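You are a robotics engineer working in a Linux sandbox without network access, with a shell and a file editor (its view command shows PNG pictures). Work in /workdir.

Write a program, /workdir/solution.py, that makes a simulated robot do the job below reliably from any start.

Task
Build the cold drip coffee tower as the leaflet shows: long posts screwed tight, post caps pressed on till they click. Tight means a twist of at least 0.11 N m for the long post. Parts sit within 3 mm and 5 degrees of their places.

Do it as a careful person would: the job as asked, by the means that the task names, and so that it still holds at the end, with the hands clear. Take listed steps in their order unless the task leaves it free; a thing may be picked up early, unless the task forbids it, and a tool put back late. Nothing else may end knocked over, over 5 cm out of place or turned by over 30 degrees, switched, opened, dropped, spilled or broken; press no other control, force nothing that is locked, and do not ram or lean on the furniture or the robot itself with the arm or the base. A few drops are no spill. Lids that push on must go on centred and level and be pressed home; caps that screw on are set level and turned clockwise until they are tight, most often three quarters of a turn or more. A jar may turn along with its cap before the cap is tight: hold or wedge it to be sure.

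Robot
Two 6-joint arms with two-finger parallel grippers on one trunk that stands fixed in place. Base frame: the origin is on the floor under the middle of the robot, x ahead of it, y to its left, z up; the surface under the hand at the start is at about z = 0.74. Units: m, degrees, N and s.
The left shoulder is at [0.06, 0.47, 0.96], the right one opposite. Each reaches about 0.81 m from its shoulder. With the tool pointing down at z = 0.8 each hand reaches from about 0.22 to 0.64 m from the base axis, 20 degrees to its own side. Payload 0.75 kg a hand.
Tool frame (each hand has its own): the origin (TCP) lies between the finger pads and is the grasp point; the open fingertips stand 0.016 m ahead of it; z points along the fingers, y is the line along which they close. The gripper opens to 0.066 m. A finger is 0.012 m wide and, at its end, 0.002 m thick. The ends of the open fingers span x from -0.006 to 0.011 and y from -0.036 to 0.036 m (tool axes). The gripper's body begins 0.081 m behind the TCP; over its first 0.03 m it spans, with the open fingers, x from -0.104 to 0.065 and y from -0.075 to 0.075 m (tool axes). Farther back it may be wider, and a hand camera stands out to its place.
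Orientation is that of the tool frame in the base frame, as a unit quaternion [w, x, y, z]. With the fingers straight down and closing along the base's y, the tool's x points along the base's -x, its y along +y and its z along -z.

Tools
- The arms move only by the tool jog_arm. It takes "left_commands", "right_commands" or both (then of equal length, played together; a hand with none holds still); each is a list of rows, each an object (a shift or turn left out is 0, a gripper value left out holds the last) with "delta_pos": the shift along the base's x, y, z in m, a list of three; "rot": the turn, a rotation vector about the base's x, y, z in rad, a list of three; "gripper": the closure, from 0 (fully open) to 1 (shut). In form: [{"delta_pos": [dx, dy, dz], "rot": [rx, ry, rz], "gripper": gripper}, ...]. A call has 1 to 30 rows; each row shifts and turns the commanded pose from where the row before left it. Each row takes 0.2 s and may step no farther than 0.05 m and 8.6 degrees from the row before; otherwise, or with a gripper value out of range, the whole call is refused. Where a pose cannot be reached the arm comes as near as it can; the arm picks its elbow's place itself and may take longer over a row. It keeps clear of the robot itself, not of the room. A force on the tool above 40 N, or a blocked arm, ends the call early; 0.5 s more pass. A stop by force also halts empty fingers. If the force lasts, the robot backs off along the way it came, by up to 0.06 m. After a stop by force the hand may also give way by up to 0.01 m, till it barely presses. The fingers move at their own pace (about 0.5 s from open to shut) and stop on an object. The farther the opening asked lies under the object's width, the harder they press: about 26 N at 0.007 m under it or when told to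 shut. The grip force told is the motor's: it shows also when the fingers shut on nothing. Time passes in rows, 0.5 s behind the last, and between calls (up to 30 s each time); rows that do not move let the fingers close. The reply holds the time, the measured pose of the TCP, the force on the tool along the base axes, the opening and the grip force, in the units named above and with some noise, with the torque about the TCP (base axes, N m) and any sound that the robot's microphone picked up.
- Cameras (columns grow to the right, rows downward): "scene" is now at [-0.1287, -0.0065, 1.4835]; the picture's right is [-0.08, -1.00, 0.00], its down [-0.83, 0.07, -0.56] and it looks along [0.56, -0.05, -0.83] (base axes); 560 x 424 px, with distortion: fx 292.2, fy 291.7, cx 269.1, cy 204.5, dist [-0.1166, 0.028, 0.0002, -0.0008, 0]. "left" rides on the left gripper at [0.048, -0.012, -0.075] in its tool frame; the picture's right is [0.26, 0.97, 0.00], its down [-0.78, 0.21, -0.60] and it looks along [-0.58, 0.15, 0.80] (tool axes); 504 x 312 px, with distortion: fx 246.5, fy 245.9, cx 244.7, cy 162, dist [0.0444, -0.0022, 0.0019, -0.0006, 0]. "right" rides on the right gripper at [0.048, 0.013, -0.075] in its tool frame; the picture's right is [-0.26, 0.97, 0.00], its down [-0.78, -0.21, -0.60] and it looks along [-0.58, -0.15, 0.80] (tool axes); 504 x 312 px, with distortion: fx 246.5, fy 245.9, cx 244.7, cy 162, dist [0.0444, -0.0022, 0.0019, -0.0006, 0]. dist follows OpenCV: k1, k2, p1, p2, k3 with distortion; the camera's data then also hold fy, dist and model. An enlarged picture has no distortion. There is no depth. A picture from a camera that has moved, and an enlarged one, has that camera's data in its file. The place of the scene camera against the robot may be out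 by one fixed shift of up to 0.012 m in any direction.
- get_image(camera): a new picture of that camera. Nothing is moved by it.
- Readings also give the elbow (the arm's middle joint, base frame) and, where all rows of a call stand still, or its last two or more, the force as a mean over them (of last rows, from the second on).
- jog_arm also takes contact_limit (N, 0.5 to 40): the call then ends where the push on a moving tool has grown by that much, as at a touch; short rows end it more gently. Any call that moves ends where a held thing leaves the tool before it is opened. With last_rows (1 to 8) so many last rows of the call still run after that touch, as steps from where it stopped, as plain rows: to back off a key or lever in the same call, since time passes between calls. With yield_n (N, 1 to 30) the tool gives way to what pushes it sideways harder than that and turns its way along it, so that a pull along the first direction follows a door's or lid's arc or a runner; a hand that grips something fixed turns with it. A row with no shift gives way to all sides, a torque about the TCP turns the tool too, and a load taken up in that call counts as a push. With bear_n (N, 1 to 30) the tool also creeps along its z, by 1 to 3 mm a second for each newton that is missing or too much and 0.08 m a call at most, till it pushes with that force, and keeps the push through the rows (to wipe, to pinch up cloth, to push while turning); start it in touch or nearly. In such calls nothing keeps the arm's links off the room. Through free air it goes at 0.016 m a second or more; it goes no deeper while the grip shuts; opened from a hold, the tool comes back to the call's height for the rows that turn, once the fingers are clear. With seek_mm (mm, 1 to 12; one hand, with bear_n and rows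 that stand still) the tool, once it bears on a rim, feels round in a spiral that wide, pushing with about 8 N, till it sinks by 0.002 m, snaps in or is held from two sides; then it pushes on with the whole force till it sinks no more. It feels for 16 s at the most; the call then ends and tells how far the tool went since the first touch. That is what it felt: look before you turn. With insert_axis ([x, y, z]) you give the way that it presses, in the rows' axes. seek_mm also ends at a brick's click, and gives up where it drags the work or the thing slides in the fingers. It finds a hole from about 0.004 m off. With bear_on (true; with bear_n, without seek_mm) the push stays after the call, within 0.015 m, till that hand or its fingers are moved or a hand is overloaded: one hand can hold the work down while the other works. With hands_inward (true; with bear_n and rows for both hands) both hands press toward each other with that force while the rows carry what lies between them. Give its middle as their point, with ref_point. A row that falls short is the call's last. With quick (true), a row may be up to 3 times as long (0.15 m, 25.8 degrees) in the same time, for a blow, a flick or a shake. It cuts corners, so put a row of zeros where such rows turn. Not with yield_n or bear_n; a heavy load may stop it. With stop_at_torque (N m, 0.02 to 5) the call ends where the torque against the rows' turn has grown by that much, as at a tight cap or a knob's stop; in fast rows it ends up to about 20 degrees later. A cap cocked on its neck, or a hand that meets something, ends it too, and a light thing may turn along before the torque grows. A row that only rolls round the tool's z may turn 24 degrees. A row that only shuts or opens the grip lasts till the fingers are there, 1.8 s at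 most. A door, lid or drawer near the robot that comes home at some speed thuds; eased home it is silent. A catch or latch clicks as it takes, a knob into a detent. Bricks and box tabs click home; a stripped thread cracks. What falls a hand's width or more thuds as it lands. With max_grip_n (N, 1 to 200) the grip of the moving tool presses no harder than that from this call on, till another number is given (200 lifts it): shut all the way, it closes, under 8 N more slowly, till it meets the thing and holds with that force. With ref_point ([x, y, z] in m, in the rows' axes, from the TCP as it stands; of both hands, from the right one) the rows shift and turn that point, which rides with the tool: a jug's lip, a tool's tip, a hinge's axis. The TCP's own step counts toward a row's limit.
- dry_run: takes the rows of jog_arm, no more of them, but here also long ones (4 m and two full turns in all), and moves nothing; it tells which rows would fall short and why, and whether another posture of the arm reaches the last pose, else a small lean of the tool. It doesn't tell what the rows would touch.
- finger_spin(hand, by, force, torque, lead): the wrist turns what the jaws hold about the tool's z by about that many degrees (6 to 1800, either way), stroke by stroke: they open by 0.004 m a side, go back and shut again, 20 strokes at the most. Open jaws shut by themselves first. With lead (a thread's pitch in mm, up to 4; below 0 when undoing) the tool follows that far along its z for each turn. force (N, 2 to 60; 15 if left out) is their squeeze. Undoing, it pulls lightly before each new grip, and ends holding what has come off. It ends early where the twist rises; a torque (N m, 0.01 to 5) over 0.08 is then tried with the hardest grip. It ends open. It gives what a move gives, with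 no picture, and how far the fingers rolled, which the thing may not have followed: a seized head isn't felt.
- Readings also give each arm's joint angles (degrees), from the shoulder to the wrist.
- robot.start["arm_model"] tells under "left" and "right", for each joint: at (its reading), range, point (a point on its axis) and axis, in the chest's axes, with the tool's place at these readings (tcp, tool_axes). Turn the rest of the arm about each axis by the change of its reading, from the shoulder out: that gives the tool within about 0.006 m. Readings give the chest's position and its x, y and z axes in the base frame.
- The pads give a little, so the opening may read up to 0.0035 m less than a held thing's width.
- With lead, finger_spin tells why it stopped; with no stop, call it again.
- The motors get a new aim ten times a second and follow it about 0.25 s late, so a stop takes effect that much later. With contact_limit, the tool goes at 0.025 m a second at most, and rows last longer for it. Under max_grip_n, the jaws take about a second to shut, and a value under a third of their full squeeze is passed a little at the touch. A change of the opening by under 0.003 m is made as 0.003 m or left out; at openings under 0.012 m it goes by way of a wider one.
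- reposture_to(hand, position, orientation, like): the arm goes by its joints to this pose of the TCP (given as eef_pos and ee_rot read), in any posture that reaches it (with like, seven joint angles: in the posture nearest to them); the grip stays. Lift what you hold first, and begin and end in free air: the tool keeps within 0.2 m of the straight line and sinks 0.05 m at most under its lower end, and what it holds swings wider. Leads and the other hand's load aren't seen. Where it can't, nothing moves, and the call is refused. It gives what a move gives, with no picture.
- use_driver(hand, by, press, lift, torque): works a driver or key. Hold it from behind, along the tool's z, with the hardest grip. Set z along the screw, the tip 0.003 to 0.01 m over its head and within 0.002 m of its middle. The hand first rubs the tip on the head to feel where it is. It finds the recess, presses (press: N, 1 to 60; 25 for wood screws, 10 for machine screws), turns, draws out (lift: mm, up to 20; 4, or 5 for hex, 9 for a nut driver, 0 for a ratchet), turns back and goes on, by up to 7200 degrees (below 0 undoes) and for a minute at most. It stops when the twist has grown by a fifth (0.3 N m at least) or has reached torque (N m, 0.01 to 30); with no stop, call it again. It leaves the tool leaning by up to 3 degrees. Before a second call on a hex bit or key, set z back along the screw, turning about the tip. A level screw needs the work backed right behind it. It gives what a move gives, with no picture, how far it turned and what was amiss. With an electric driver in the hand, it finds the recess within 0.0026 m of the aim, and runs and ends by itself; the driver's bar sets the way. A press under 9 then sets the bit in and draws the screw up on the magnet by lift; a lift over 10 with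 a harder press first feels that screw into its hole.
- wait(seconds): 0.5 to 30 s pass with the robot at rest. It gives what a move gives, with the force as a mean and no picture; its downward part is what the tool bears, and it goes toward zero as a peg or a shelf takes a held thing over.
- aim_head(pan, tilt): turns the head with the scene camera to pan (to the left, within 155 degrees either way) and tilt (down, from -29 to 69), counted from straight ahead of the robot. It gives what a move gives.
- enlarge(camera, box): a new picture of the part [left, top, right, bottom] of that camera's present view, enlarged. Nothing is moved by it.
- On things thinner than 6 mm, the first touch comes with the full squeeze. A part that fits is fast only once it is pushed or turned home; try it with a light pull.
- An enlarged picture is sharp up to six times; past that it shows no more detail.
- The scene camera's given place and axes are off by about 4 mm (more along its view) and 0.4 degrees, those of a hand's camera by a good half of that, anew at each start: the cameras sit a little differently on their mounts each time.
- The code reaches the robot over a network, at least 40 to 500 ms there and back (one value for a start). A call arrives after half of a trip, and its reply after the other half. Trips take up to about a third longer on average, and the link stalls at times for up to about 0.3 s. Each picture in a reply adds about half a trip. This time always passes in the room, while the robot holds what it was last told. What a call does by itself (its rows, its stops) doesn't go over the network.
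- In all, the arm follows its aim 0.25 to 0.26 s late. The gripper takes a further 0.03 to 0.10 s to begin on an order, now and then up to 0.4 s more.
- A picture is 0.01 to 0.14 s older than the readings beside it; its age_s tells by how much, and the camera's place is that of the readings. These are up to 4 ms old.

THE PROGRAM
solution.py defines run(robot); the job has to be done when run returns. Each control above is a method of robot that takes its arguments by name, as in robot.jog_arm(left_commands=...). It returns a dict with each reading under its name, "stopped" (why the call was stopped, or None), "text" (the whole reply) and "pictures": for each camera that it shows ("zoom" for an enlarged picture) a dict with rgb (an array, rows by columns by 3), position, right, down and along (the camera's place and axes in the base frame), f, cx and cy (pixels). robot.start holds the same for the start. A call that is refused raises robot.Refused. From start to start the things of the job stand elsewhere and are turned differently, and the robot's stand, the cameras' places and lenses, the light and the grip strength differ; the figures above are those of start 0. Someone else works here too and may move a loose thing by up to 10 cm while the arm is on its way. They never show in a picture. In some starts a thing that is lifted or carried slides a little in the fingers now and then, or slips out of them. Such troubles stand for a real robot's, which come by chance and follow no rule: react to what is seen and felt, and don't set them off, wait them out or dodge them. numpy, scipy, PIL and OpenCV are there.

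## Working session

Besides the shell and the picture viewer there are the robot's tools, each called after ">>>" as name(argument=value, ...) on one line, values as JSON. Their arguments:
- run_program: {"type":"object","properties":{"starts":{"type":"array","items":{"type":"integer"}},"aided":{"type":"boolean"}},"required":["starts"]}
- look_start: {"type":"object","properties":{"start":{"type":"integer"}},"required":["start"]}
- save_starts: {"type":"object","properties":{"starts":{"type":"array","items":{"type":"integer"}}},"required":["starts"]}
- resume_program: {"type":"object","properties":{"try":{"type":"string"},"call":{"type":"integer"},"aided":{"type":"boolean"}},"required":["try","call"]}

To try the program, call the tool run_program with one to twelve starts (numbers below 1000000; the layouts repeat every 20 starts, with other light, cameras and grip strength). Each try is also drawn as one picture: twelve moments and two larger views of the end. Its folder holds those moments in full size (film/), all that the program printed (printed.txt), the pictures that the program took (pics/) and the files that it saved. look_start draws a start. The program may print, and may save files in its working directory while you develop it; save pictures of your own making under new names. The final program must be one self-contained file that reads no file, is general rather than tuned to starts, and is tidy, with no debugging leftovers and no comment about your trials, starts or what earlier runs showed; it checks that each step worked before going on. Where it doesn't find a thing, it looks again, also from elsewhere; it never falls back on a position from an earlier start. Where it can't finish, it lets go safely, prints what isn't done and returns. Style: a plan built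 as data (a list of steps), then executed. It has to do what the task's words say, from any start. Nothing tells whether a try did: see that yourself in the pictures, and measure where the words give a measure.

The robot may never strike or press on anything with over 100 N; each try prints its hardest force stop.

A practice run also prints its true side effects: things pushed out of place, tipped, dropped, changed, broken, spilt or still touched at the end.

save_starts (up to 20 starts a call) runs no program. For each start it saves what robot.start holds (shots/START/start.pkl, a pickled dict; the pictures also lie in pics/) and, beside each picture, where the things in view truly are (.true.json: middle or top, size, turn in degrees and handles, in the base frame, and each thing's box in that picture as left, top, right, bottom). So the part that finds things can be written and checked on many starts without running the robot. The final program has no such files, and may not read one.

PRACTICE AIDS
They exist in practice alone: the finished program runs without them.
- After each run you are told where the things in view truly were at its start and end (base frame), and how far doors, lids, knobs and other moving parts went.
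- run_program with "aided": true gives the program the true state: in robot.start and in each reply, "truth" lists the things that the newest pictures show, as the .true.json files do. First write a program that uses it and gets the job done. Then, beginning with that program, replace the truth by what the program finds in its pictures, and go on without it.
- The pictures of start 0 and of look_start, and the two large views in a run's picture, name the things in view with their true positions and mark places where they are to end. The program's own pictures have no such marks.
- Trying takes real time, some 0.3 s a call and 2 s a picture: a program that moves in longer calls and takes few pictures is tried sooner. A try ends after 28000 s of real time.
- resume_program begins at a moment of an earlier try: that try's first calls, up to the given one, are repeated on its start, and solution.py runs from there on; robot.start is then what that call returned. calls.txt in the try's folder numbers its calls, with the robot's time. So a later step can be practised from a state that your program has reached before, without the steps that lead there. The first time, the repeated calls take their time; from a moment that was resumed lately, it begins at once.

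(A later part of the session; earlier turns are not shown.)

View /workdir/pics/a.png

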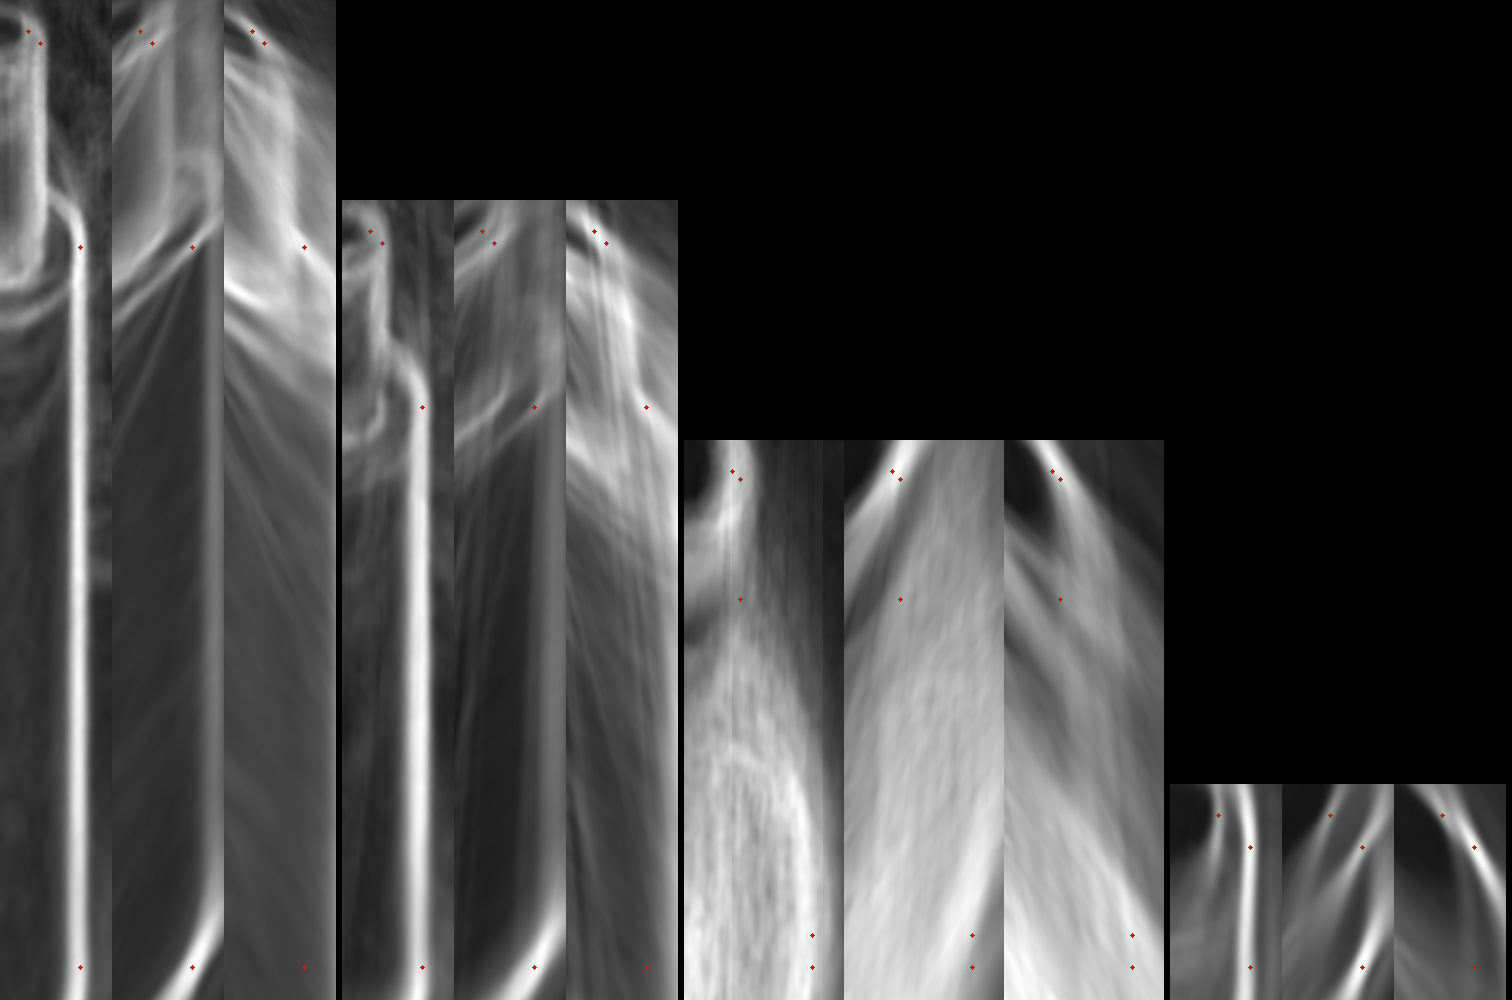

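```bash
cd /workdir; ls; ls dev; wc -l src/*; cat src/a_geometry.py src/b_parts.py
```

```text
__pycache__
dev
pics
runs
shots
solution.py
src
src_bak_012
src_bak_015
start0
body.py
cal.pkl
cal.py
cal2.py
cal3.py
cal4.pkl
cal4.py
cal5.py
cal6.py
ck.py
ckload.py
common.py
devtools.py
devtools_old.py
dims.py
dog.py
e1.py
e2.py
e3.py
e4.py
found0.pkl
found1.pkl
found2.pkl
found3.pkl
found4.pkl
found5.pkl
found6.pkl
found7.pkl
found8.pkl
found9.pkl
fr.py
fr2.py
held.py
hough.py
kin.py
lagfit.py
lagfit2.py
mk.sh
ov.py
prof2.py
profile.py
reach.py
replay0.py
rings.py
rings.sh
sheet.py
sub.py
t1.py
t10.py
t2.py
t3.py
t4.py
t5.py
t6.py
t7.py
t8.py
t9.py
views.pkl
vis0.py
x0.py
x1.py
x2.py
x3.py
x4.py
x5.py
zoom.py
   218 src/a_geometry.py
   187 src/b_parts.py
   138 src/c_world.py
   268 src/d_vision.py
   185 src/e_search.py
   267 src/f_planning.py
   217 src/g_motion.py
   315 src/h_skills.py
   372 src/j_plan.py
  2167 total
"""Builds the cold drip coffee tower.

The job is the list PLAN near the end of this file. Parts are found by fitting their outlines to camera
pictures. Every fit goes into one Kalman filter, which learns the errors of the arms and cameras along with
the places of the parts. Lengths are in metres and angles in radians; twists are (turn, shift).
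"""
from collections import Counter
from contextlib import suppress
from dataclasses import dataclass, field
from functools import partial
from itertools import product
from typing import Callable, NamedTuple

import cv2
import numpy as np
from scipy.optimize import linprog
from scipy.spatial import ConvexHull
from scipy.spatial.transform import Rotation

MM = 1e-3
DEG = np.pi / 180
SIDES = ("left", "right")
OTHER = {"left": "right", "right": "left"}
UP = np.array([0.0, 0.0, 1.0])
TABLE_TOP = 0.740


class Setback(Exception):
    """Something did not go as intended; the step may be tried again."""


# ---------------------------------------------------------------- rigid geometry

def norm(v):
    return np.linalg.norm(v, axis=-1)


def pose(place=(0, 0, 0), turn=(0, 0, 0)):
    """The 4 x 4 pose with this position and rotation vector."""
    m = np.eye(4)
    m[:3, :3] = cv2.Rodrigues(np.array(turn, float))[0]
    m[:3, 3] = place
    return m


def about(axis, angle):
    """A turn about the x (0), y (1) or z (2) axis."""
    m = np.eye(4)
    i, j = (axis + 1) % 3, (axis + 2) % 3
    m[i, i] = m[j, j] = np.cos(angle)
    m[j, i] = np.sin(angle)
    m[i, j] = -m[j, i]
    return m


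def inverse(m):
    out = np.eye(4)
    out[:3, :3] = m[:3, :3].T
    out[:3, 3] = -m[:3, :3].T @ m[:3, 3]
    return out


def apply(m, points):
    return points @ m[:3, :3].T + m[:3, 3]


def shifted(m, shift):
    out = m.copy()
    out[..., :3, 3] += shift
    return out


def rotation_vector(r):
    axis = np.array([r[2, 1] - r[1, 2], r[0, 2] - r[2, 0], r[1, 0] - r[0, 1]]) / 2
    sine, cosine = norm(axis), (np.trace(r[:3, :3]) - 1) / 2
    if sine < 1e-6:
        return axis if cosine > 0 else cv2.Rodrigues(r[:3, :3].copy())[0].ravel()
    return axis / sine * np.arctan2(sine, cosine)


def from_twist(twist):
    return pose(twist[3:], twist[:3])


def to_twist(m):
    return np.r_[rotation_vector(m), m[:3, 3]]


def adjoint(m):
    """Carries twists from the frame m into the frame in which m is given."""
    r, (x, y, z) = m[:3, :3], m[:3, 3]
    out = np.zeros((6, 6))
    out[:3, :3] = out[3:, 3:] = r
    out[3:, :3] = np.array([[0, -z, y], [z, 0, -x], [-y, x, 0]]) @ r
    return out


def between(a, b, share):
    turn = rotation_vector(b[:3, :3] @ a[:3, :3].T)
    out = pose(turn=turn * share) @ a
    out[:3, 3] = a[:3, 3] + share * (b[:3, 3] - a[:3, 3])
    return out


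def tilt(m):
    return np.arccos(np.clip(m[2, 2], -1, 1))


def spread(turn, shift):
    """The covariance of a twist from its deviations in degrees and millimetres."""
    return np.diag(np.r_[np.broadcast_to(turn, 3) * DEG, np.broadcast_to(shift, 3) * MM] ** 2)


# ---------------------------------------------------------------- the arms

SHOULDER = {"left": np.array([0.06, 0.47, 0.96]), "right": np.array([0.06, -0.47, 0.96])}
UPPER_ARM, FOREARM, HAND = np.hypot(0.3, 0.05955), 0.3, 0.1997
ELBOW_OFFSET = np.arctan2(0.05955, 0.3)
JOINT_LOW = np.array([-120, -80, 20, -120, 12, -170]) * DEG
JOINT_HIGH = np.array([120, 66, 160, 120, 122, 170]) * DEG
FULL_OPENING = 0.066
PAD_AHEAD = 4 * MM


def forward(side, q):
    """The tool's pose, and the twist that each joint gives it (base frame, one column a joint)."""
    waist = about(2, q[0])
    elbow = SHOULDER[side] + (waist @ about(1, q[1] + ELBOW_OFFSET))[:3, 2] * UPPER_ARM
    forearm = waist @ about(1, q[1] + q[2])
    wrist = elbow + forearm[:3, 2] * FOREARM
    rolled = forearm @ about(2, q[3])
    tool = rolled @ about(1, q[4]) @ about(2, q[5])
    tool[:3, 3] = wrist + tool[:3, 2] * HAND
    axes = np.array([UP, waist[:3, 1], waist[:3, 1], forearm[:3, 2], rolled[:3, 1], tool[:3, 2]])
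    pivots = np.array([SHOULDER[side], SHOULDER[side], elbow, wrist, wrist, wrist])
    return tool, np.vstack([axes.T, np.cross(pivots, axes).T])


def joints_for(side, tools):
    """Joint angles for one tool pose or a stack of them. Out of reach, the elbow comes out straight."""
    r = tools[..., :3, :3]
    d = tools[..., :3, 3] - r[..., 2] * HAND - SHOULDER[side]
    bend = np.arccos(np.clip((norm(d) ** 2 - UPPER_ARM ** 2 - FOREARM ** 2) / (2 * UPPER_ARM * FOREARM), -1, 1))
    waist = np.arctan2(d[..., 1], d[..., 0])
    lift = (np.arctan2(norm(d[..., :2]), d[..., 2])
            - np.arctan2(FOREARM * np.sin(bend), UPPER_ARM + FOREARM * np.cos(bend)))
    cw, sw, cf, sf = np.cos(waist), np.sin(waist), np.cos(lift + bend), np.sin(lift + bend)
    forearm = np.stack([np.stack([cw * cf, sw * cf, -sf], -1), np.stack([-sw, cw, 0 * cw], -1),
                        np.stack([cw * sf, sw * sf, cf], -1)], -2)
    w = forearm @ r
    return np.stack([waist, lift - ELBOW_OFFSET, bend + ELBOW_OFFSET, np.arctan2(w[..., 1, 2], w[..., 0, 2]),
                     np.arccos(np.clip(w[..., 2, 2], -1, 1)), np.arctan2(w[..., 2, 1], -w[..., 2, 0])], -1)


def within_limits(q):
    return np.all((q >= JOINT_LOW) & (q <= JOINT_HIGH), axis=-1)


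def tool_at(place, heading=0.0, lean=0.0):
    """The tool pointing down and leaned so that its fingers point along the heading."""
    return pose(place) @ about(2, heading) @ about(1, np.pi - lean)


def links(side, q):
    """Shoulder, elbow and wrist."""
    tool = forward(side, q)[0]
    elbow = SHOULDER[side] + (about(2, q[0]) @ about(1, q[1] + ELBOW_OFFSET))[:3, 2] * UPPER_ARM
    return np.array([SHOULDER[side], elbow, tool[:3, 3] - tool[:3, 2] * HAND])


class Block:
    """A convex piece of the robot between two sections (z, x from, x to, y from, y to), in millimetres."""

    def __init__(self, *sections, spacing=21):
        ends = MM * np.array([[[x0, y0, z], [x1, y0, z], [x1, y1, z], [x0, y1, z]] for z, x0, x1, y0, y1 in sections])
        corners = ends.reshape(-1, 3)
        self.faces = ConvexHull(corners).equations
        self.middle = corners.mean(axis=0)
        self.size = norm(corners - self.middle).max()
        counts = [int(np.ceil(norm(edge).max() / MM / spacing)) + 1
                  for edge in (ends[:, 1] - ends[:, 0], ends[:, 3] - ends[:, 0], ends[1] - ends[0])]
        u, v, w = [grid.reshape(-1, 1) for grid in np.meshgrid(*[np.linspace(0, 1, n) for n in counts])]
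        first, last = [(1 - v) * ((1 - u) * e[0] + u * e[1]) + v * ((1 - u) * e[3] + u * e[2]) for e in ends]
        self.skin = ((1 - w) * first + w * last)[(u * (1 - u) * v * (1 - v) * w * (1 - w) == 0).ravel()]

    def hides(self, points, eye, grown):
        """Which points this block, grown by so many millimetres, hides from the eye."""
        beyond = points @ self.faces[:, :3].T + self.faces[:, 3] - grown * MM
        rate = (eye - points) @ self.faces[:, :3].T + 1e-12
        enters = np.where(rate < 0, -beyond / rate, 0).max(axis=1)
        leaves = np.where(rate > 0, -beyond / rate, 1).min(axis=1)
        return np.maximum(enters, 0) < np.minimum(leaves, 1)


FINGER_BLOCKS = [Block((16, -6, 6, 0, 3), (-42, -18, 19, 1, 23), spacing=11),
                 Block((-42, -22, 22, 1, 26), (-81, -22, 22, 0, 28), spacing=15)]
BODY_BLOCKS = [Block((-78, -24, 24, -75, 75), (-120, -24, 24, -75, 75)),
               Block((-72, 38, 66, -26, 26), (-100, 38, 66, -26, 26)),
               Block((-88, -106, -50, -26, 26), (-150, -106, -25, -26, 26)),
               Block((-120, -30, 30, -32, 32), (-225, -30, 30, -32, 32))]
LINK_BLOCK = Block((-40, -45, 45, -45, 45), (340, -45, 45, -45, 45))


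def finger_blocks(gap):
    """The blocks of both fingers, each with its pose in the tool frame."""
    return [(block, about(2, angle) @ pose([0, gap / 2, 0])) for block in FINGER_BLOCKS for angle in (0, np.pi)]


def hand_points(gap):
    return np.vstack([apply(where, block.skin) for block, where in finger_blocks(gap)]
                     + [block.skin for block in BODY_BLOCKS])


def frame_along(start, end):
    """A pose at start whose z points to end."""
    z = (end - start) / norm(end - start)
    return pose(start) @ about(2, np.arctan2(z[1], z[0])) @ about(1, np.arccos(np.clip(z[2], -1, 1)))


# ---------------------------------------------------------------- the parts

def outside(a, b):
    """The distance to a corner region from the signed distances to its two sides."""
    return np.where((a > 0) & (b > 0), np.hypot(a, b), np.maximum(a, b))


@dataclass
class Shape:
    """A kind of part, in millimetres, with its origin in the middle of its foot and z up.

    rings are circular edges (x, radius, z), walls are cylinders that show a silhouette (x, radius, z from,
    z to), tubes are the solid matter (x, inner radius, outer radius, z from, z to), a slab is a board (half
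    length, half width, corner radius, top) that may stand on feet, and holes are cut into it (x, radius, z from).
    grip is (height, width) of where the fingers take it from above, waist the height at which they take it
    from the side. tint is its colour against the mat's, as logarithms: brightness, red to green, blue to green.
    """
    height: float
    rings: list = field(default_factory=list)
    walls: list = field(default_factory=list)
    tubes: list = field(default_factory=list)
    slab: tuple = None
    feet: float = 0
    holes: list = field(default_factory=list)
    grip: tuple = None
    waist: float = None
    tint: tuple = None

    def __post_init__(self):
        self.radius = MM * (np.hypot(*self.slab[:2]) if self.slab else max(tube[2] for tube in self.tubes))
        self.middle = UP * self.height * MM / 2
        self.size = np.hypot(self.radius, self.middle[2])
        points, tangents = [], []
        for x, r, z in self.rings:
            count = 48 if r > 12 else 24 if r > 5.9 else 12
            a = (np.arange(count) + 0.5) * 2 * np.pi / count
            points.append(np.c_[x + r * np.cos(a), r * np.sin(a), 0 * a + z])
            tangents.append(np.c_[-np.sin(a), np.cos(a), 0 * a])
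        if self.slab:
            length, width, corner, top = self.slab
            along, across, a = np.linspace(0.03, 1, 16), np.linspace(0.07, 1, 7), np.array([0.4, 0.785, 1.17])
            quarter = np.r_[np.c_[along * (length - corner - 3), 0 * along + width, 0 * along + 1, 0 * along],
                            np.c_[0 * across + length, across * (width - corner - 3), 0 * across, 0 * across + 1],
                            np.c_[length - corner * (1 - np.cos(a)), width - corner * (1 - np.sin(a)),
                                  -np.sin(a), np.cos(a)]]
            rim = np.vstack([quarter * [sx, sy, sx, sy] for sx in (1, -1) for sy in (1, -1)])
            for z in (self.feet, top):
                points.append(np.c_[rim[:, :2], np.full(len(rim), z)])
                tangents.append(np.c_[rim[:, 2:], np.zeros(len(rim))])
        self.edge_points, self.edge_tangents = np.vstack(points) * MM, np.vstack(tangents)

    def outline(self, eye):
        """Points on the edges and on the silhouettes seen from the eye, with their tangents."""
        points, tangents = [self.edge_points], [self.edge_tangents]
        for x, r, z0, z1 in self.walls:
            towards = eye[:2] / MM - [x, 0]
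            heights = z0 + (z1 - z0) * (np.arange(10) + 0.5) / 10
            for sign in (1, -1):
                a = np.arctan2(towards[1], towards[0]) + sign * np.arccos(min(r / (norm(towards) + 1e-9), 1))
                points.append(np.c_[np.full(10, x + r * np.cos(a)), np.full(10, r * np.sin(a)), heights] * MM)
                tangents.append(np.tile(UP, (10, 1)))
        return np.vstack(points), np.vstack(tangents)

    def hides(self, points, eye, grown=-0.25):
        """Which points this shape, grown by so many millimetres, hides from the eye."""
        p = points / MM
        d = eye / MM - p
        rise = np.where(abs(d[:, 2]) < 1e-6, 1e-6, d[:, 2])

        def stretch(z0, z1):
            a, b = (z0 - grown - p[:, 2]) / rise, (z1 + grown - p[:, 2]) / rise
            return np.maximum(np.minimum(a, b), 0), np.minimum(np.maximum(a, b), 1)

        def off_axis(x, t):
            return np.hypot(p[:, 0] + t * d[:, 0] - x, p[:, 1] + t * d[:, 1])

        hidden = np.zeros(len(p), bool)
        for x, inner, outer, z0, z1 in self.tubes:
            t0, t1 = stretch(z0, z1)
            nearest = -((p[:, 0] - x) * d[:, 0] + p[:, 1] * d[:, 1]) / (d[:, 0] ** 2 + d[:, 1] ** 2 + 1e-9)
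            hidden |= ((t1 > t0) & (off_axis(x, np.minimum(np.maximum(nearest, t0), t1)) < outer + grown)
                       & (np.maximum(off_axis(x, t0), off_axis(x, t1)) > inner - grown))
        if self.slab:
            length, width, corner, top = self.slab
            t0, t1 = stretch(self.feet, top)
            s = p + (t0 + (t1 - t0) * np.linspace(0, 1, 7)[:, None])[..., None] * d
            inside = norm(np.maximum(abs(s[..., :2]) - [length - corner, width - corner], 0)) < corner + grown
            for x, r, z in self.holes:
                inside &= (np.hypot(s[..., 0] - x, s[..., 1]) > r - grown) | (s[..., 2] < z)
            hidden |= inside.any(axis=0) & (t1 > t0)
        return hidden

    def distance(self, points):
        """How far the points lie outside the shape."""
        x, y, z = np.moveaxis(points / MM, -1, 0)
        gaps = []
        for x0, inner, outer, z0, z1 in self.tubes:
            r = np.hypot(x - x0, y)
            gaps.append((np.maximum(r - outer, inner - r) if inner else r - outer, np.maximum(z - z1, z0 - z)))
        if self.slab:
            length, width, _, top = self.slab
            gaps.append((outside(abs(x) - length, abs(y) - width), np.maximum(z - top, -z)))
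        return MM * np.min([outside(*gap) for gap in gaps], axis=0)

    def skin(self):
        """Points spread over the outside."""
        if self.slab:
            return self.edge_points[::2]
        a = np.arange(12) * np.pi / 6
        return MM * np.vstack([np.c_[x + r * np.cos(a), r * np.sin(a), 0 * a + z] for x, _, r, z0, z1 in self.tubes
                               for z in np.linspace(z0, z1, 2 + int((z1 - z0) / 15))])


def post(shoulder, height, grip, tint):
    return Shape(height, rings=[(0, 10, 0), (0, 10, shoulder), (0, 5, height - 1.5), (0, 3.5, height)],
                 walls=[(0, 10, 0, shoulder), (0, 5, shoulder, height - 1.5)],
                 tubes=[(0, 0, 10, 0, shoulder), (0, 0, 5, shoulder, height - 1.5)], grip=(grip, 20), waist=grip - 10,
                 tint=tint)


def cup(height, inner_rings, tint):
    return Shape(height, rings=[(0, 19.75, 0), (0, 26, 20), (0, 26, height), (0, 23, height)] + inner_rings,
                 walls=[(0, 19.75, 0, 20), (0, 26, 20, height)],
                 tubes=[(0, 23, 26, 20, height), (0, 16.75, 26, 20, 21), (0, 16.75, 19.75, 0, 20), (0, 0, 19.75, 0, 4)],
                 grip=(height - 14, 52), waist=height - 18, tint=tint)


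POST_X = 70
SHAPES = {
    "mat": Shape(8, slab=(370, 138, 15, 8)),
    "leaflet": Shape(3, slab=(210, 148.5, 1, 3)),
    "peg": Shape(11, rings=[(0, 4, 11)], tubes=[(0, 0, 4, 0, 11)], grip=(15, 8)),
    "base": Shape(34, rings=[(0, 29, 22)] + [(x, 4, z) for x in (POST_X, -POST_X) for z in (22, 33)],
                  walls=[(x, 4, 22, 33) for x in (POST_X, -POST_X)],
                  tubes=[(x, 0, 4, 22, 34) for x in (POST_X, -POST_X)], slab=(105, 58, 6, 22), feet=3,
                  holes=[(0, 29, 17)], grip=(38, 8), tint=(0.14, 0.27, -0.41)),
    "long post": post(90, 117, 66, (-0.3, 0.35, -0.22)),
    "short post": post(70, 92, 52, (-0.62, 0.3, -1.0)),
    "carafe": Shape(66, rings=[(0, 28, 0), (0, 28, 66), (0, 25, 66)], walls=[(0, 28, 0, 66)],
                    tubes=[(0, 25, 28, 0, 66), (0, 0, 28, 0, 4)], grip=(52, 56), waist=44, tint=(0.25, 0.03, 0.02)),
    "shelf": Shape(12, rings=[(x, r, z) for x, r in ((0, 20.75), (POST_X, 5.5), (-POST_X, 5.5)) for z in (0, 12)],
                   slab=(88, 28, 6, 12), holes=[(0, 20.75, -9), (POST_X, 5.5, -9), (-POST_X, 5.5, -9)],
                   grip=(14, 56), tint=(0.06, 0.27, -0.41)),
    "filter cup": cup(56, [(0, 16.75, 20.3)], (0.5, 0.07, -0.16)),
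    "water cup": cup(72, [], (-0.15, -0.4, 0.46)),
    "stem filter": Shape(62, rings=[(0, 16, 0), (0, 16, 4), (0, 7, 46), (0, 7, 61), (0, 6, 62)],
                         walls=[(0, 3, 4, 46), (0, 7, 46, 61)],
                         tubes=[(0, 0, 16, 0, 4), (0, 0, 3, 0, 46), (0, 0, 7, 46, 61)],
                         grip=(61, 14), waist=54, tint=(-0.1, 0.04, 0.03)),
    "cap": Shape(19, rings=[(0, 10, 0), (0, 10, 15), (0, 6, 19)], walls=[(0, 10, 0, 15)],
                 tubes=[(0, 0, 10, 0, 15), (0, 0, 6, 0, 19)], grip=(15, 20), waist=9, tint=(-0.85, 0.02, 0.06)),
    "lid": Shape(28, rings=[(0, 27, 7), (0, 27, 11), (0, 26, 12), (0, 8, 12), (0, 9, 26), (0, 7, 28)],
                 walls=[(0, 8.6, 18, 23)],
                 tubes=[(0, 0, 27, 7, 11), (0, 0, 22, 0, 12), (0, 0, 8, 0, 27), (0, 0, 9, 23, 26)],
                 grip=(29, 18), waist=22, tint=(-0.55, 0.3, -0.16)),
}


@dataclass(eq=False)
class Part:
    """A thing in the room. Its pose is kept relative to what carries it: a part, a hand or (None) the room."""
    kind: str
    local: np.ndarray
    carrier: object
    slot: slice
    found: bool = False

    @property
    def shape(self):
        return SHAPES[self.kind]

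    @property
    def known(self):
        return self.found and (not isinstance(self.carrier, Part) or self.carrier.known)


def level_spread(shape, where, turn, shift):
    """A covariance in the room's axes about a part's middle, as one of the part's own twist."""
    carry = adjoint(inverse(where) @ pose(apply(where, shape.middle)))
    return carry @ spread(turn, shift) @ carry.T


def grip_spread(part, turn, shift):
    """A covariance in the tool's axes about the middle of the pads, as one of the held part's own twist."""
    carry = adjoint(inverse(part.local) @ pose(UP * PAD_AHEAD))
    return carry @ spread(turn, shift) @ carry.T
```

```bash
cd /workdir; cat src/c_world.py src/d_vision.py
```

```text
# ---------------------------------------------------------------- what is known of the robot and the parts

JOINT_ERROR = np.r_[1.0, 1.0, 1.0, 2.5, 2.5, 2.5, 1.5, 1.5, 3.0, 3.0] * DEG
JOINT_DRIFT = np.r_[0.03, 0.03, 0.04, 0.08, 0.08, 0.08, 0, 0, 0, 0] * DEG


class World:
    """A Kalman filter over the errors of the arms and cameras and the poses of all parts.

    Each arm has an offset for every joint and a sag under gravity for four of them. Poses come with their
    slope: the twist, in the base frame, that each entry of the state gives them.
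    """

    def __init__(self):
        self.state, self.cov = np.zeros(0), np.zeros((0, 0))
        self.stock = []
        self.arm_error = {side: self.extend(np.diag(JOINT_ERROR ** 2)) for side in SIDES}
        self.camera_error = {side: self.extend(spread(0.3, 2)) for side in SIDES}
        self.camera_error["scene"] = self.extend(spread(0.5, 9))
        self.shake = self.extend(spread(0, 0))
        self.table = Part("table", np.eye(4), None, self.extend(spread((0.1, 0.1, 0), (0, 0, 1.5))), found=True)
        self.reading, self.joints, self.gap = {}, {}, {}

    @property
    def parts(self):
        return [part for part in self.stock if part.known]

    def extend(self, cov):
        slot = slice(len(self.state), len(self.state) + len(cov))
        self.state = np.pad(self.state, (0, len(cov)))
        self.cov = np.pad(self.cov, (0, len(cov)))
        self.cov[slot, slot] = cov
        return slot

    def renew(self, slot, cov):
        self.state[slot] = self.cov[slot] = self.cov[:, slot] = 0
        self.cov[slot, slot] = cov

    def add(self, kind):
        self.stock.append(Part(kind, np.eye(4), self.table, self.extend(spread(0, 0))))
        return self.stock[-1]

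    def restart(self, part, where, cov):
        """Forgets what was known of the part and puts it on the table anew."""
        part.local, part.carrier, part.found = inverse(self.table.local) @ where, self.table, True
        self.renew(part.slot, cov)

    def loosen(self, part, cov):
        self.cov[part.slot, part.slot] += cov

    def note_arm(self, side, reading, joints, gap):
        if side in self.joints:
            slot = self.arm_error[side]
            self.cov[slot, slot] += np.diag(JOINT_DRIFT ** 2) * min(norm(joints - self.joints[side]) / (30 * DEG), 2)
        self.reading[side], self.joints[side], self.gap[side] = reading, joints, gap

    def correction(self, side, q):
        """What turns the read pose of a hand into its true pose at these joint angles, and its slope."""
        tool, twists = forward(side, q)
        weight_at = tool[:3, 3] - 0.11 * tool[:3, 2]
        levers = twists[5] + twists[0] * weight_at[1] - twists[1] * weight_at[0]
        terms = np.c_[np.eye(6), np.diag(levers)[:, 1:5]]
        slot = self.arm_error[side]
        true_tool, twists = forward(side, q + terms @ self.state[slot])
        slope = np.zeros((6, len(self.state)))
        slope[:, slot] = twists @ terms
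        return true_tool @ inverse(tool), slope

    def reading_for(self, side, tool):
        """What the arm reads when its tool truly has this pose."""
        reading = tool
        for _ in range(4):
            reading = inverse(self.correction(side, joints_for(side, reading))[0]) @ tool
        return reading

    def frame(self, thing):
        """The pose and slope of a part, a hand or (None) the room."""
        if thing is None:
            return np.eye(4), np.zeros((6, len(self.state)))
        if thing in SIDES:
            fix, slope = self.correction(thing, self.joints[thing])
            return fix @ self.reading[thing], slope
        outer, slope = self.frame(thing.carrier)
        where = outer @ thing.local
        slope[:, thing.slot] += adjoint(where)
        return where, slope

    def where(self, thing):
        return self.frame(thing)[0]

    def camera(self, picture):
        """The pose and slope of the camera that took the picture."""
        fix, slope = self.frame(None)
        if picture.camera in SIDES:
            fix, slope = self.correction(picture.camera, self.joints[picture.camera])
        where = fix @ picture.given
        for slot in (self.camera_error[picture.camera], self.shake):
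            where = where @ from_twist(self.state[slot])
            slope[:, slot] += adjoint(where)
        return where, slope

    def relative(self, part, frame):
        """The part's pose in another frame, and its slope as a twist in the part's own frame."""
        where, slope = self.frame(part)
        return inverse(frame[0]) @ where, adjoint(inverse(where)) @ (slope - frame[1])

    def learn(self, slope, information, pull, noise=0):
        """Takes in a measurement of slope @ state, given by its information matrix and vector."""
        cross = self.cov @ slope.T
        gain = cross @ np.linalg.inv(np.eye(len(slope)) + information @ (slope @ cross + noise))
        self.state += gain @ pull
        self.cov -= gain @ information @ cross.T
        self.cov = (self.cov + self.cov.T) / 2
        for part in self.stock + [self.table]:
            part.local = part.local @ from_twist(self.state[part.slot])
            self.state[part.slot] = 0

    def tie(self, part, thing, wanted, cov):
        """Takes in that the part lies at the wanted pose in the thing's frame."""
        now, slope = self.relative(part, self.frame(thing))
        information = np.linalg.inv(cov)
        self.learn(slope, information, information @ to_twist(inverse(now) @ wanted))

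    def hand_over(self, part, carrier):
        """From now on the part moves with this carrier."""
        local, slope = self.relative(part, self.frame(carrier))
        change = np.eye(len(self.state))
        change[part.slot] = slope
        self.cov = change @ self.cov @ change.T
        part.local, part.carrier = local, carrier

    def held_by(self, side):
        return next((part for part in self.parts if part.carrier == side), None)

    def of_kind(self, kind):
        return [part for part in self.parts if part.kind == kind]


# ---------------------------------------------------------------- fitting outlines to pictures

PICTURE_SIZE = {"scene": (560, 424), "left": (504, 312), "right": (504, 312)}
DIRECTIONS = 8


def camera_pose(data):
    u, _, v = np.linalg.svd(np.array([data["right"], data["down"], data["along"]]).T)
    m = pose(data["position"])
    m[:3, :3] = u @ v
    return m


class Picture:
    """A picture without distortion, with its camera's pose as the robot gave it."""

    def __init__(self, camera, rgb, given, focal, centre):
        self.camera, self.rgb, self.given, self.focal, self.centre = camera, rgb, given, focal, np.array(centre)
        self.smooth = cv2.GaussianBlur(rgb.astype(np.float32), (0, 0), 0.7)
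        self.size = np.array(rgb.shape[1::-1])
        self.edge_maps = {}

    def pixels(self, points):
        return self.focal * points[..., :2] / np.maximum(points[..., 2:], 5 * MM) + self.centre

    def shows(self, pixels):
        return np.all((pixels > 2) & (pixels < self.size - 3), axis=-1)

    def sample(self, pixels):
        return cv2.remap(self.smooth, pixels.astype(np.float32), None, cv2.INTER_LINEAR,
                         borderMode=cv2.BORDER_REPLICATE)

    def edges_near(self, pixels, normals, reach):
        """For each pixel, the offset along its normal to the likeliest edge, and that edge's clearness (0 to 1)."""
        step = max(0.5, reach / 12)
        offsets = np.arange(-reach - 2 * step, reach + 2.01 * step, step)
        line = pixels[:, None] + offsets[:, None] * normals[:, None]
        tangents = (normals @ [[0, 1], [-1, 0]])[:, None]
        profile = sum(self.sample(line + k * tangents) for k in (-2.4, -1.2, 0, 1.2, 2.4)) / 5
        level = np.sqrt(profile.mean(axis=(1, 2)) + 15)[:, None]
        slope = norm(profile[:, 2:] - profile[:, :-2]) / level / max(2 * step, 1) ** 0.5
        before, here, after, offsets = slope[:, :-2], slope[:, 1:-1], slope[:, 2:], offsets[2:-2]
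        merit = np.where((here >= after) & (here > before),
                         np.minimum(here, 1.2) * np.exp(-0.5 * (offsets / (0.6 * reach)) ** 2), 0)
        best = np.arange(len(pixels)), merit.argmax(axis=1)
        a, b, c = before[best], here[best], after[best]
        found = offsets[best[1]] + step / 2 * np.clip((a - c) / np.minimum(a - 2 * b + c, -1e-6), -1, 1)
        return found, np.where(merit[best] > 0, np.clip((b - 0.12) / 0.35, 0, 1), 0)

    def edge_map(self, shrink):
        """For each direction, how much more of an edge there is at each place of the shrunk picture than around it."""
        if shrink not in self.edge_maps:
            small = cv2.GaussianBlur(self.smooth, (0, 0), 0.4 * shrink)[::shrink, ::shrink]
            level = np.sqrt(cv2.blur(small.mean(axis=2), (7, 7)) + 15)
            gx, gy = cv2.Sobel(small, -1, 1, 0) / 8, cv2.Sobel(small, -1, 0, 1) / 8
            xx, xy, yy = (gx * gx).sum(axis=2), (gx * gy).sum(axis=2), (gy * gy).sum(axis=2)
            maps = []
            for a in np.arange(DIRECTIONS) * np.pi / DIRECTIONS:
                square = np.maximum(xx * np.cos(a) ** 2 + xy * np.sin(2 * a) + yy * np.sin(a) ** 2, 0)
                strength = np.minimum(np.sqrt(square) / level, 0.7) * (square / (xx + yy + 1e-3)) ** 2
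                strength = strength.astype(np.float32)
                maps.append(cv2.GaussianBlur(strength, (0, 0), 1.0) - 0.7 * cv2.GaussianBlur(strength, (0, 0), 4))
            self.edge_maps[shrink] = np.array(maps)
        return self.edge_maps[shrink]

    def match(self, pixels, normals, shrink, maps=None):
        """How well each of a stack of outlines, all with these normals, lies on edges."""
        maps = self.edge_map(shrink) if maps is None else maps
        directions = np.round(np.arctan2(normals[:, 1], normals[:, 0]) / np.pi * DIRECTIONS).astype(int) % DIRECTIONS
        x, y = np.moveaxis(np.clip(pixels / shrink + 0.5, 0, np.array(maps.shape[:0:-1]) - 1).astype(int), -1, 0)
        return (maps[directions, y, x] * self.shows(pixels)).mean(axis=-1)


@dataclass
class Outline:
    """The visible edge points of a shape, their pixels and normals, and how a twist moves them along the normals."""
    points: np.ndarray
    pixels: np.ndarray
    normals: np.ndarray
    slope: np.ndarray


@dataclass
class Fit:
    """A shape's pose in a camera's frame. support is the share of its visible outline that lies on edges."""
    where: np.ndarray
    information: np.ndarray
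    pull: np.ndarray
    support: float
    count: int
    surprise: float
    slope: np.ndarray = None
    noise: np.ndarray = None
    moved: bool = False

    @property
    def good(self):
        return self.support > 0.6 + 3 / self.count and self.surprise < 5.5

    @property
    def bad(self):
        return self.count >= 36 and self.support < 0.45

    def evidence(self, cov):
        """The log likelihood of the fit, up to a constant, if the pose was as unsure as cov says."""
        widening = np.eye(6) + self.information @ cov
        return (self.pull @ cov @ np.linalg.solve(widening, self.pull) - np.linalg.slogdet(widening)[1]) / 2


def visible_outline(picture, shape, where, blockers=()):
    eye = inverse(where)[:3, 3]
    points, tangents = shape.outline(eye)
    seen = apply(where, points)
    keep = (seen[:, 2] > 15 * MM) & picture.shows(picture.pixels(seen)) & ~shape.hides(points, eye)
    for other, into_other in blockers:
        keep[keep] = ~other.hides(apply(into_other, seen[keep]), into_other[:3, 3], grown=1.0)
    points, seen = points[keep], seen[keep]
    pixels = picture.pixels(seen)
    along = picture.pixels(seen + 1e-4 * tangents[keep] @ where[:3, :3].T) - pixels
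    normals = along @ [[0, 1], [-1, 0]] / (norm(along)[:, None] + 1e-12)
    push = np.c_[normals, -(normals * seen[:, :2]).sum(axis=1) / seen[:, 2]] * picture.focal / seen[:, 2:]
    push = push @ where[:3, :3]
    return Outline(points, pixels, normals, np.c_[np.cross(points, push), push])


def likely_twists(picture, outline, expected, cov):
    """Searches a grid over the poses that cov allows. Gives the best few, and the grid's step in pixels."""
    root = np.linalg.cholesky(cov)
    _, sizes, axes = np.linalg.svd(outline.slope @ root / np.sqrt(len(outline.slope)), full_matrices=False)
    step = 1.0
    while np.prod(2 * np.floor(3.3 * sizes / step) + 1) > 12000:
        step *= 1.15
    cells = np.stack(np.meshgrid(*[np.arange(-n, n + 1) for n in np.floor(3.3 * sizes / step)]), -1).reshape(-1, 6)
    sigmas = cells * step / (sizes + 1e-9)
    cells, sigmas = cells[norm(sigmas) < 3.6], sigmas[norm(sigmas) < 3.6]
    twists = sigmas @ axes @ root.T
    few = slice(None, None, 1 + len(outline.points) // 90)
    moved = outline.points[few] @ Rotation.from_rotvec(twists[:, :3]).as_matrix().transpose(0, 2, 1)
    pixels = picture.pixels(apply(expected, moved + twists[:, None, 3:]))
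    score = picture.match(pixels, outline.normals[few], int(min(step + 0.3, 5))) * np.exp(-0.03 * norm(sigmas) ** 2)
    best = []
    while len(best) < 3 and score.max() > -1:
        best.append(twists[score.argmax()])
        score[norm(cells - cells[score.argmax()]) < 2.5] = -1
    return best, step


def refine(picture, shape, expected, prior, blockers, twist, reach):
    """Gauss-Newton steps from a first twist, looking for edges ever nearer to the outline."""
    for _ in range(10):
        outline = visible_outline(picture, shape, expected @ from_twist(twist), blockers)
        count, slope = len(outline.points), outline.slope
        if count < 14:
            return None
        tolerance = np.hypot(0.9, 0.25 * MM * np.median(norm(slope[:, 3:])))
        reach = max(reach, 2 * tolerance)
        offsets, clear = picture.edges_near(outline.pixels, outline.normals, reach)
        weights = clear / (1 + (offsets / (0.3 * reach)) ** 2) / (0.45 * tolerance) ** 2 * min(1, 50 / count)
        information = slope.T @ (slope * weights[:, None])
        pull = information @ twist + slope.T @ (weights * offsets)
        change = np.linalg.solve(prior + information, pull) - twist
        twist = twist + change
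        if reach <= 2.1 * tolerance and abs(slope @ change).max() < 0.15 * tolerance:
            break
        reach *= 0.7
    support = np.mean(np.minimum(2 * clear, 1) * (abs(offsets - slope @ change) < tolerance))
    return Fit(expected @ from_twist(twist), information, pull, support, count, np.sqrt(twist @ prior @ twist))


def fit_outline(picture, shape, expected, cov, blockers=()):
    """Fits the shape near its expected pose, which is as unsure as cov says. None if too little of it shows."""
    outline = visible_outline(picture, shape, expected, blockers)
    if len(outline.points) < 14:
        return None
    doubt = np.sqrt(np.percentile(((outline.slope @ cov) * outline.slope).sum(axis=1), 80))
    starts = [(np.zeros(6), min(3 * doubt, 6))]
    if doubt > 2:
        twists, step = likely_twists(picture, outline, expected, cov)
        starts += [(twist, min(2 + 2 * step, 14)) for twist in twists]
    fits = [refine(picture, shape, expected, np.linalg.inv(cov), blockers, *start) for start in starts]
    return max(filter(None, fits), default=None,
               key=lambda fit: (fit.support - 0.4) * fit.count ** 0.25 - 0.006 * fit.surprise ** 2)


def fit_noise(shape, where):
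    """The error that a fit keeps however many edge points it has; it is largest along the line of sight.

    The things that are no part of the tower are modelled only roughly."""
    sight = inverse(where)[:3, 3] - shape.middle
    noise = spread(np.degrees(0.15 * MM / shape.size), 0.08)
    noise[3:, 3:] += np.outer(sight, sight) * (0.12 * MM / shape.size) ** 2
    noise += spread(0.7, 5) * (shape.tint is None)
    to_foot = adjoint(pose(shape.middle))
    return to_foot @ noise @ to_foot.T


def robot_blocks(world, camera):
    """The blocks of the robot that a camera may see, with their poses."""
    blocks = []
    for side in SIDES:
        hand = world.where(side)
        blocks += [(block, hand @ where) for block, where in finger_blocks(world.gap[side])]
        if side != camera:
            shoulder, elbow, wrist = links(side, world.joints[side])
            blocks += [(block, hand) for block in BODY_BLOCKS]
            blocks += [(LINK_BLOCK, frame_along(shoulder, elbow)), (LINK_BLOCK, frame_along(elbow, wrist))]
    return blocks


def blockers_among(solids, camera, shape, where):
    """Those of the solids that may stand between the camera and the shape, each with the camera's pose in its frame."""
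    eye = camera[:3, 3]
    sight = apply(where, shape.middle) - eye
    found = []
    for solid, place in solids:
        offset = apply(place, solid.middle) - eye
        if norm(offset - sight * np.clip(offset @ sight / (sight @ sight), 0, 1)) < shape.size + solid.size:
            found.append((solid, inverse(place) @ camera))
    return found


def slack_of(world, camera, part):
    """How far a part may have been nudged, or have slid in the fingers of the camera's hand, since it was seen."""
    if part.carrier == camera:
        return grip_spread(part, (1, 6, 1), (4, 0.3, 6))
    if part.carrier is not world.table:
        return np.zeros((6, 6))
    if tilt(part.local) < 2 * DEG or part.kind == "leaflet":
        return level_spread(part.shape, part.local, (0, 0, 3), (5, 5, 0))
    return level_spread(part.shape, part.local, (1.5, 1.5, 4 if tilt(part.local) < 0.3 else 10), (6, 6, 1))


def fit_part(world, picture, part, slack=0):
    """Fits a part where it is expected, give or take the slack. None if too little of it shows."""
    camera = world.camera(picture)
    expected, slope = world.relative(part, camera)
    middle = apply(expected, part.shape.middle)
    scale = picture.focal / max(middle[2], 0.02)
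    beyond = (abs(picture.pixels(middle) - picture.size / 2) - picture.size / 2).max()
    if middle[2] < 0 or beyond > 2 * scale * part.shape.size or (scale * MM < 1.1 and part.shape.tint):
        return None
    solids = robot_blocks(world, picture.camera) + [(other.shape, world.where(other)) for other in world.parts
                                                    if other is not part and other.kind not in ("mat", "peg")]
    blockers = blockers_among(solids, camera[0], part.shape, camera[0] @ expected)
    noise = fit_noise(part.shape, expected)
    cov = slope @ world.cov @ slope.T + noise
    fit = fit_outline(picture, part.shape, expected, cov + slack, blockers)
    if fit:
        fit.slope, fit.noise = slope, noise
        fit.moved = fit.good and fit.count >= 36 and fit.evidence(cov + slack) > fit.evidence(cov) + 2
        trace("fit", picture, part, fit, blockers, fit.moved)
    return fit


def observe(world, picture, parts):
    """Learns from each of the parts whose outline fits the picture well. Gives {part: fit} for all that should show."""
    fits = {}
    for part in sorted(parts, key=lambda part: (part.carrier in SIDES, -part.shape.size)):
        slack = slack_of(world, picture.camera, part)
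        fit = fit_part(world, picture, part, slack)
        if fit:
            fits[part] = fit
            if fit.moved:
                world.loosen(part, slack)
            if fit.good:
                world.learn(fit.slope, fit.information, fit.pull, fit.noise)
    return fits
```

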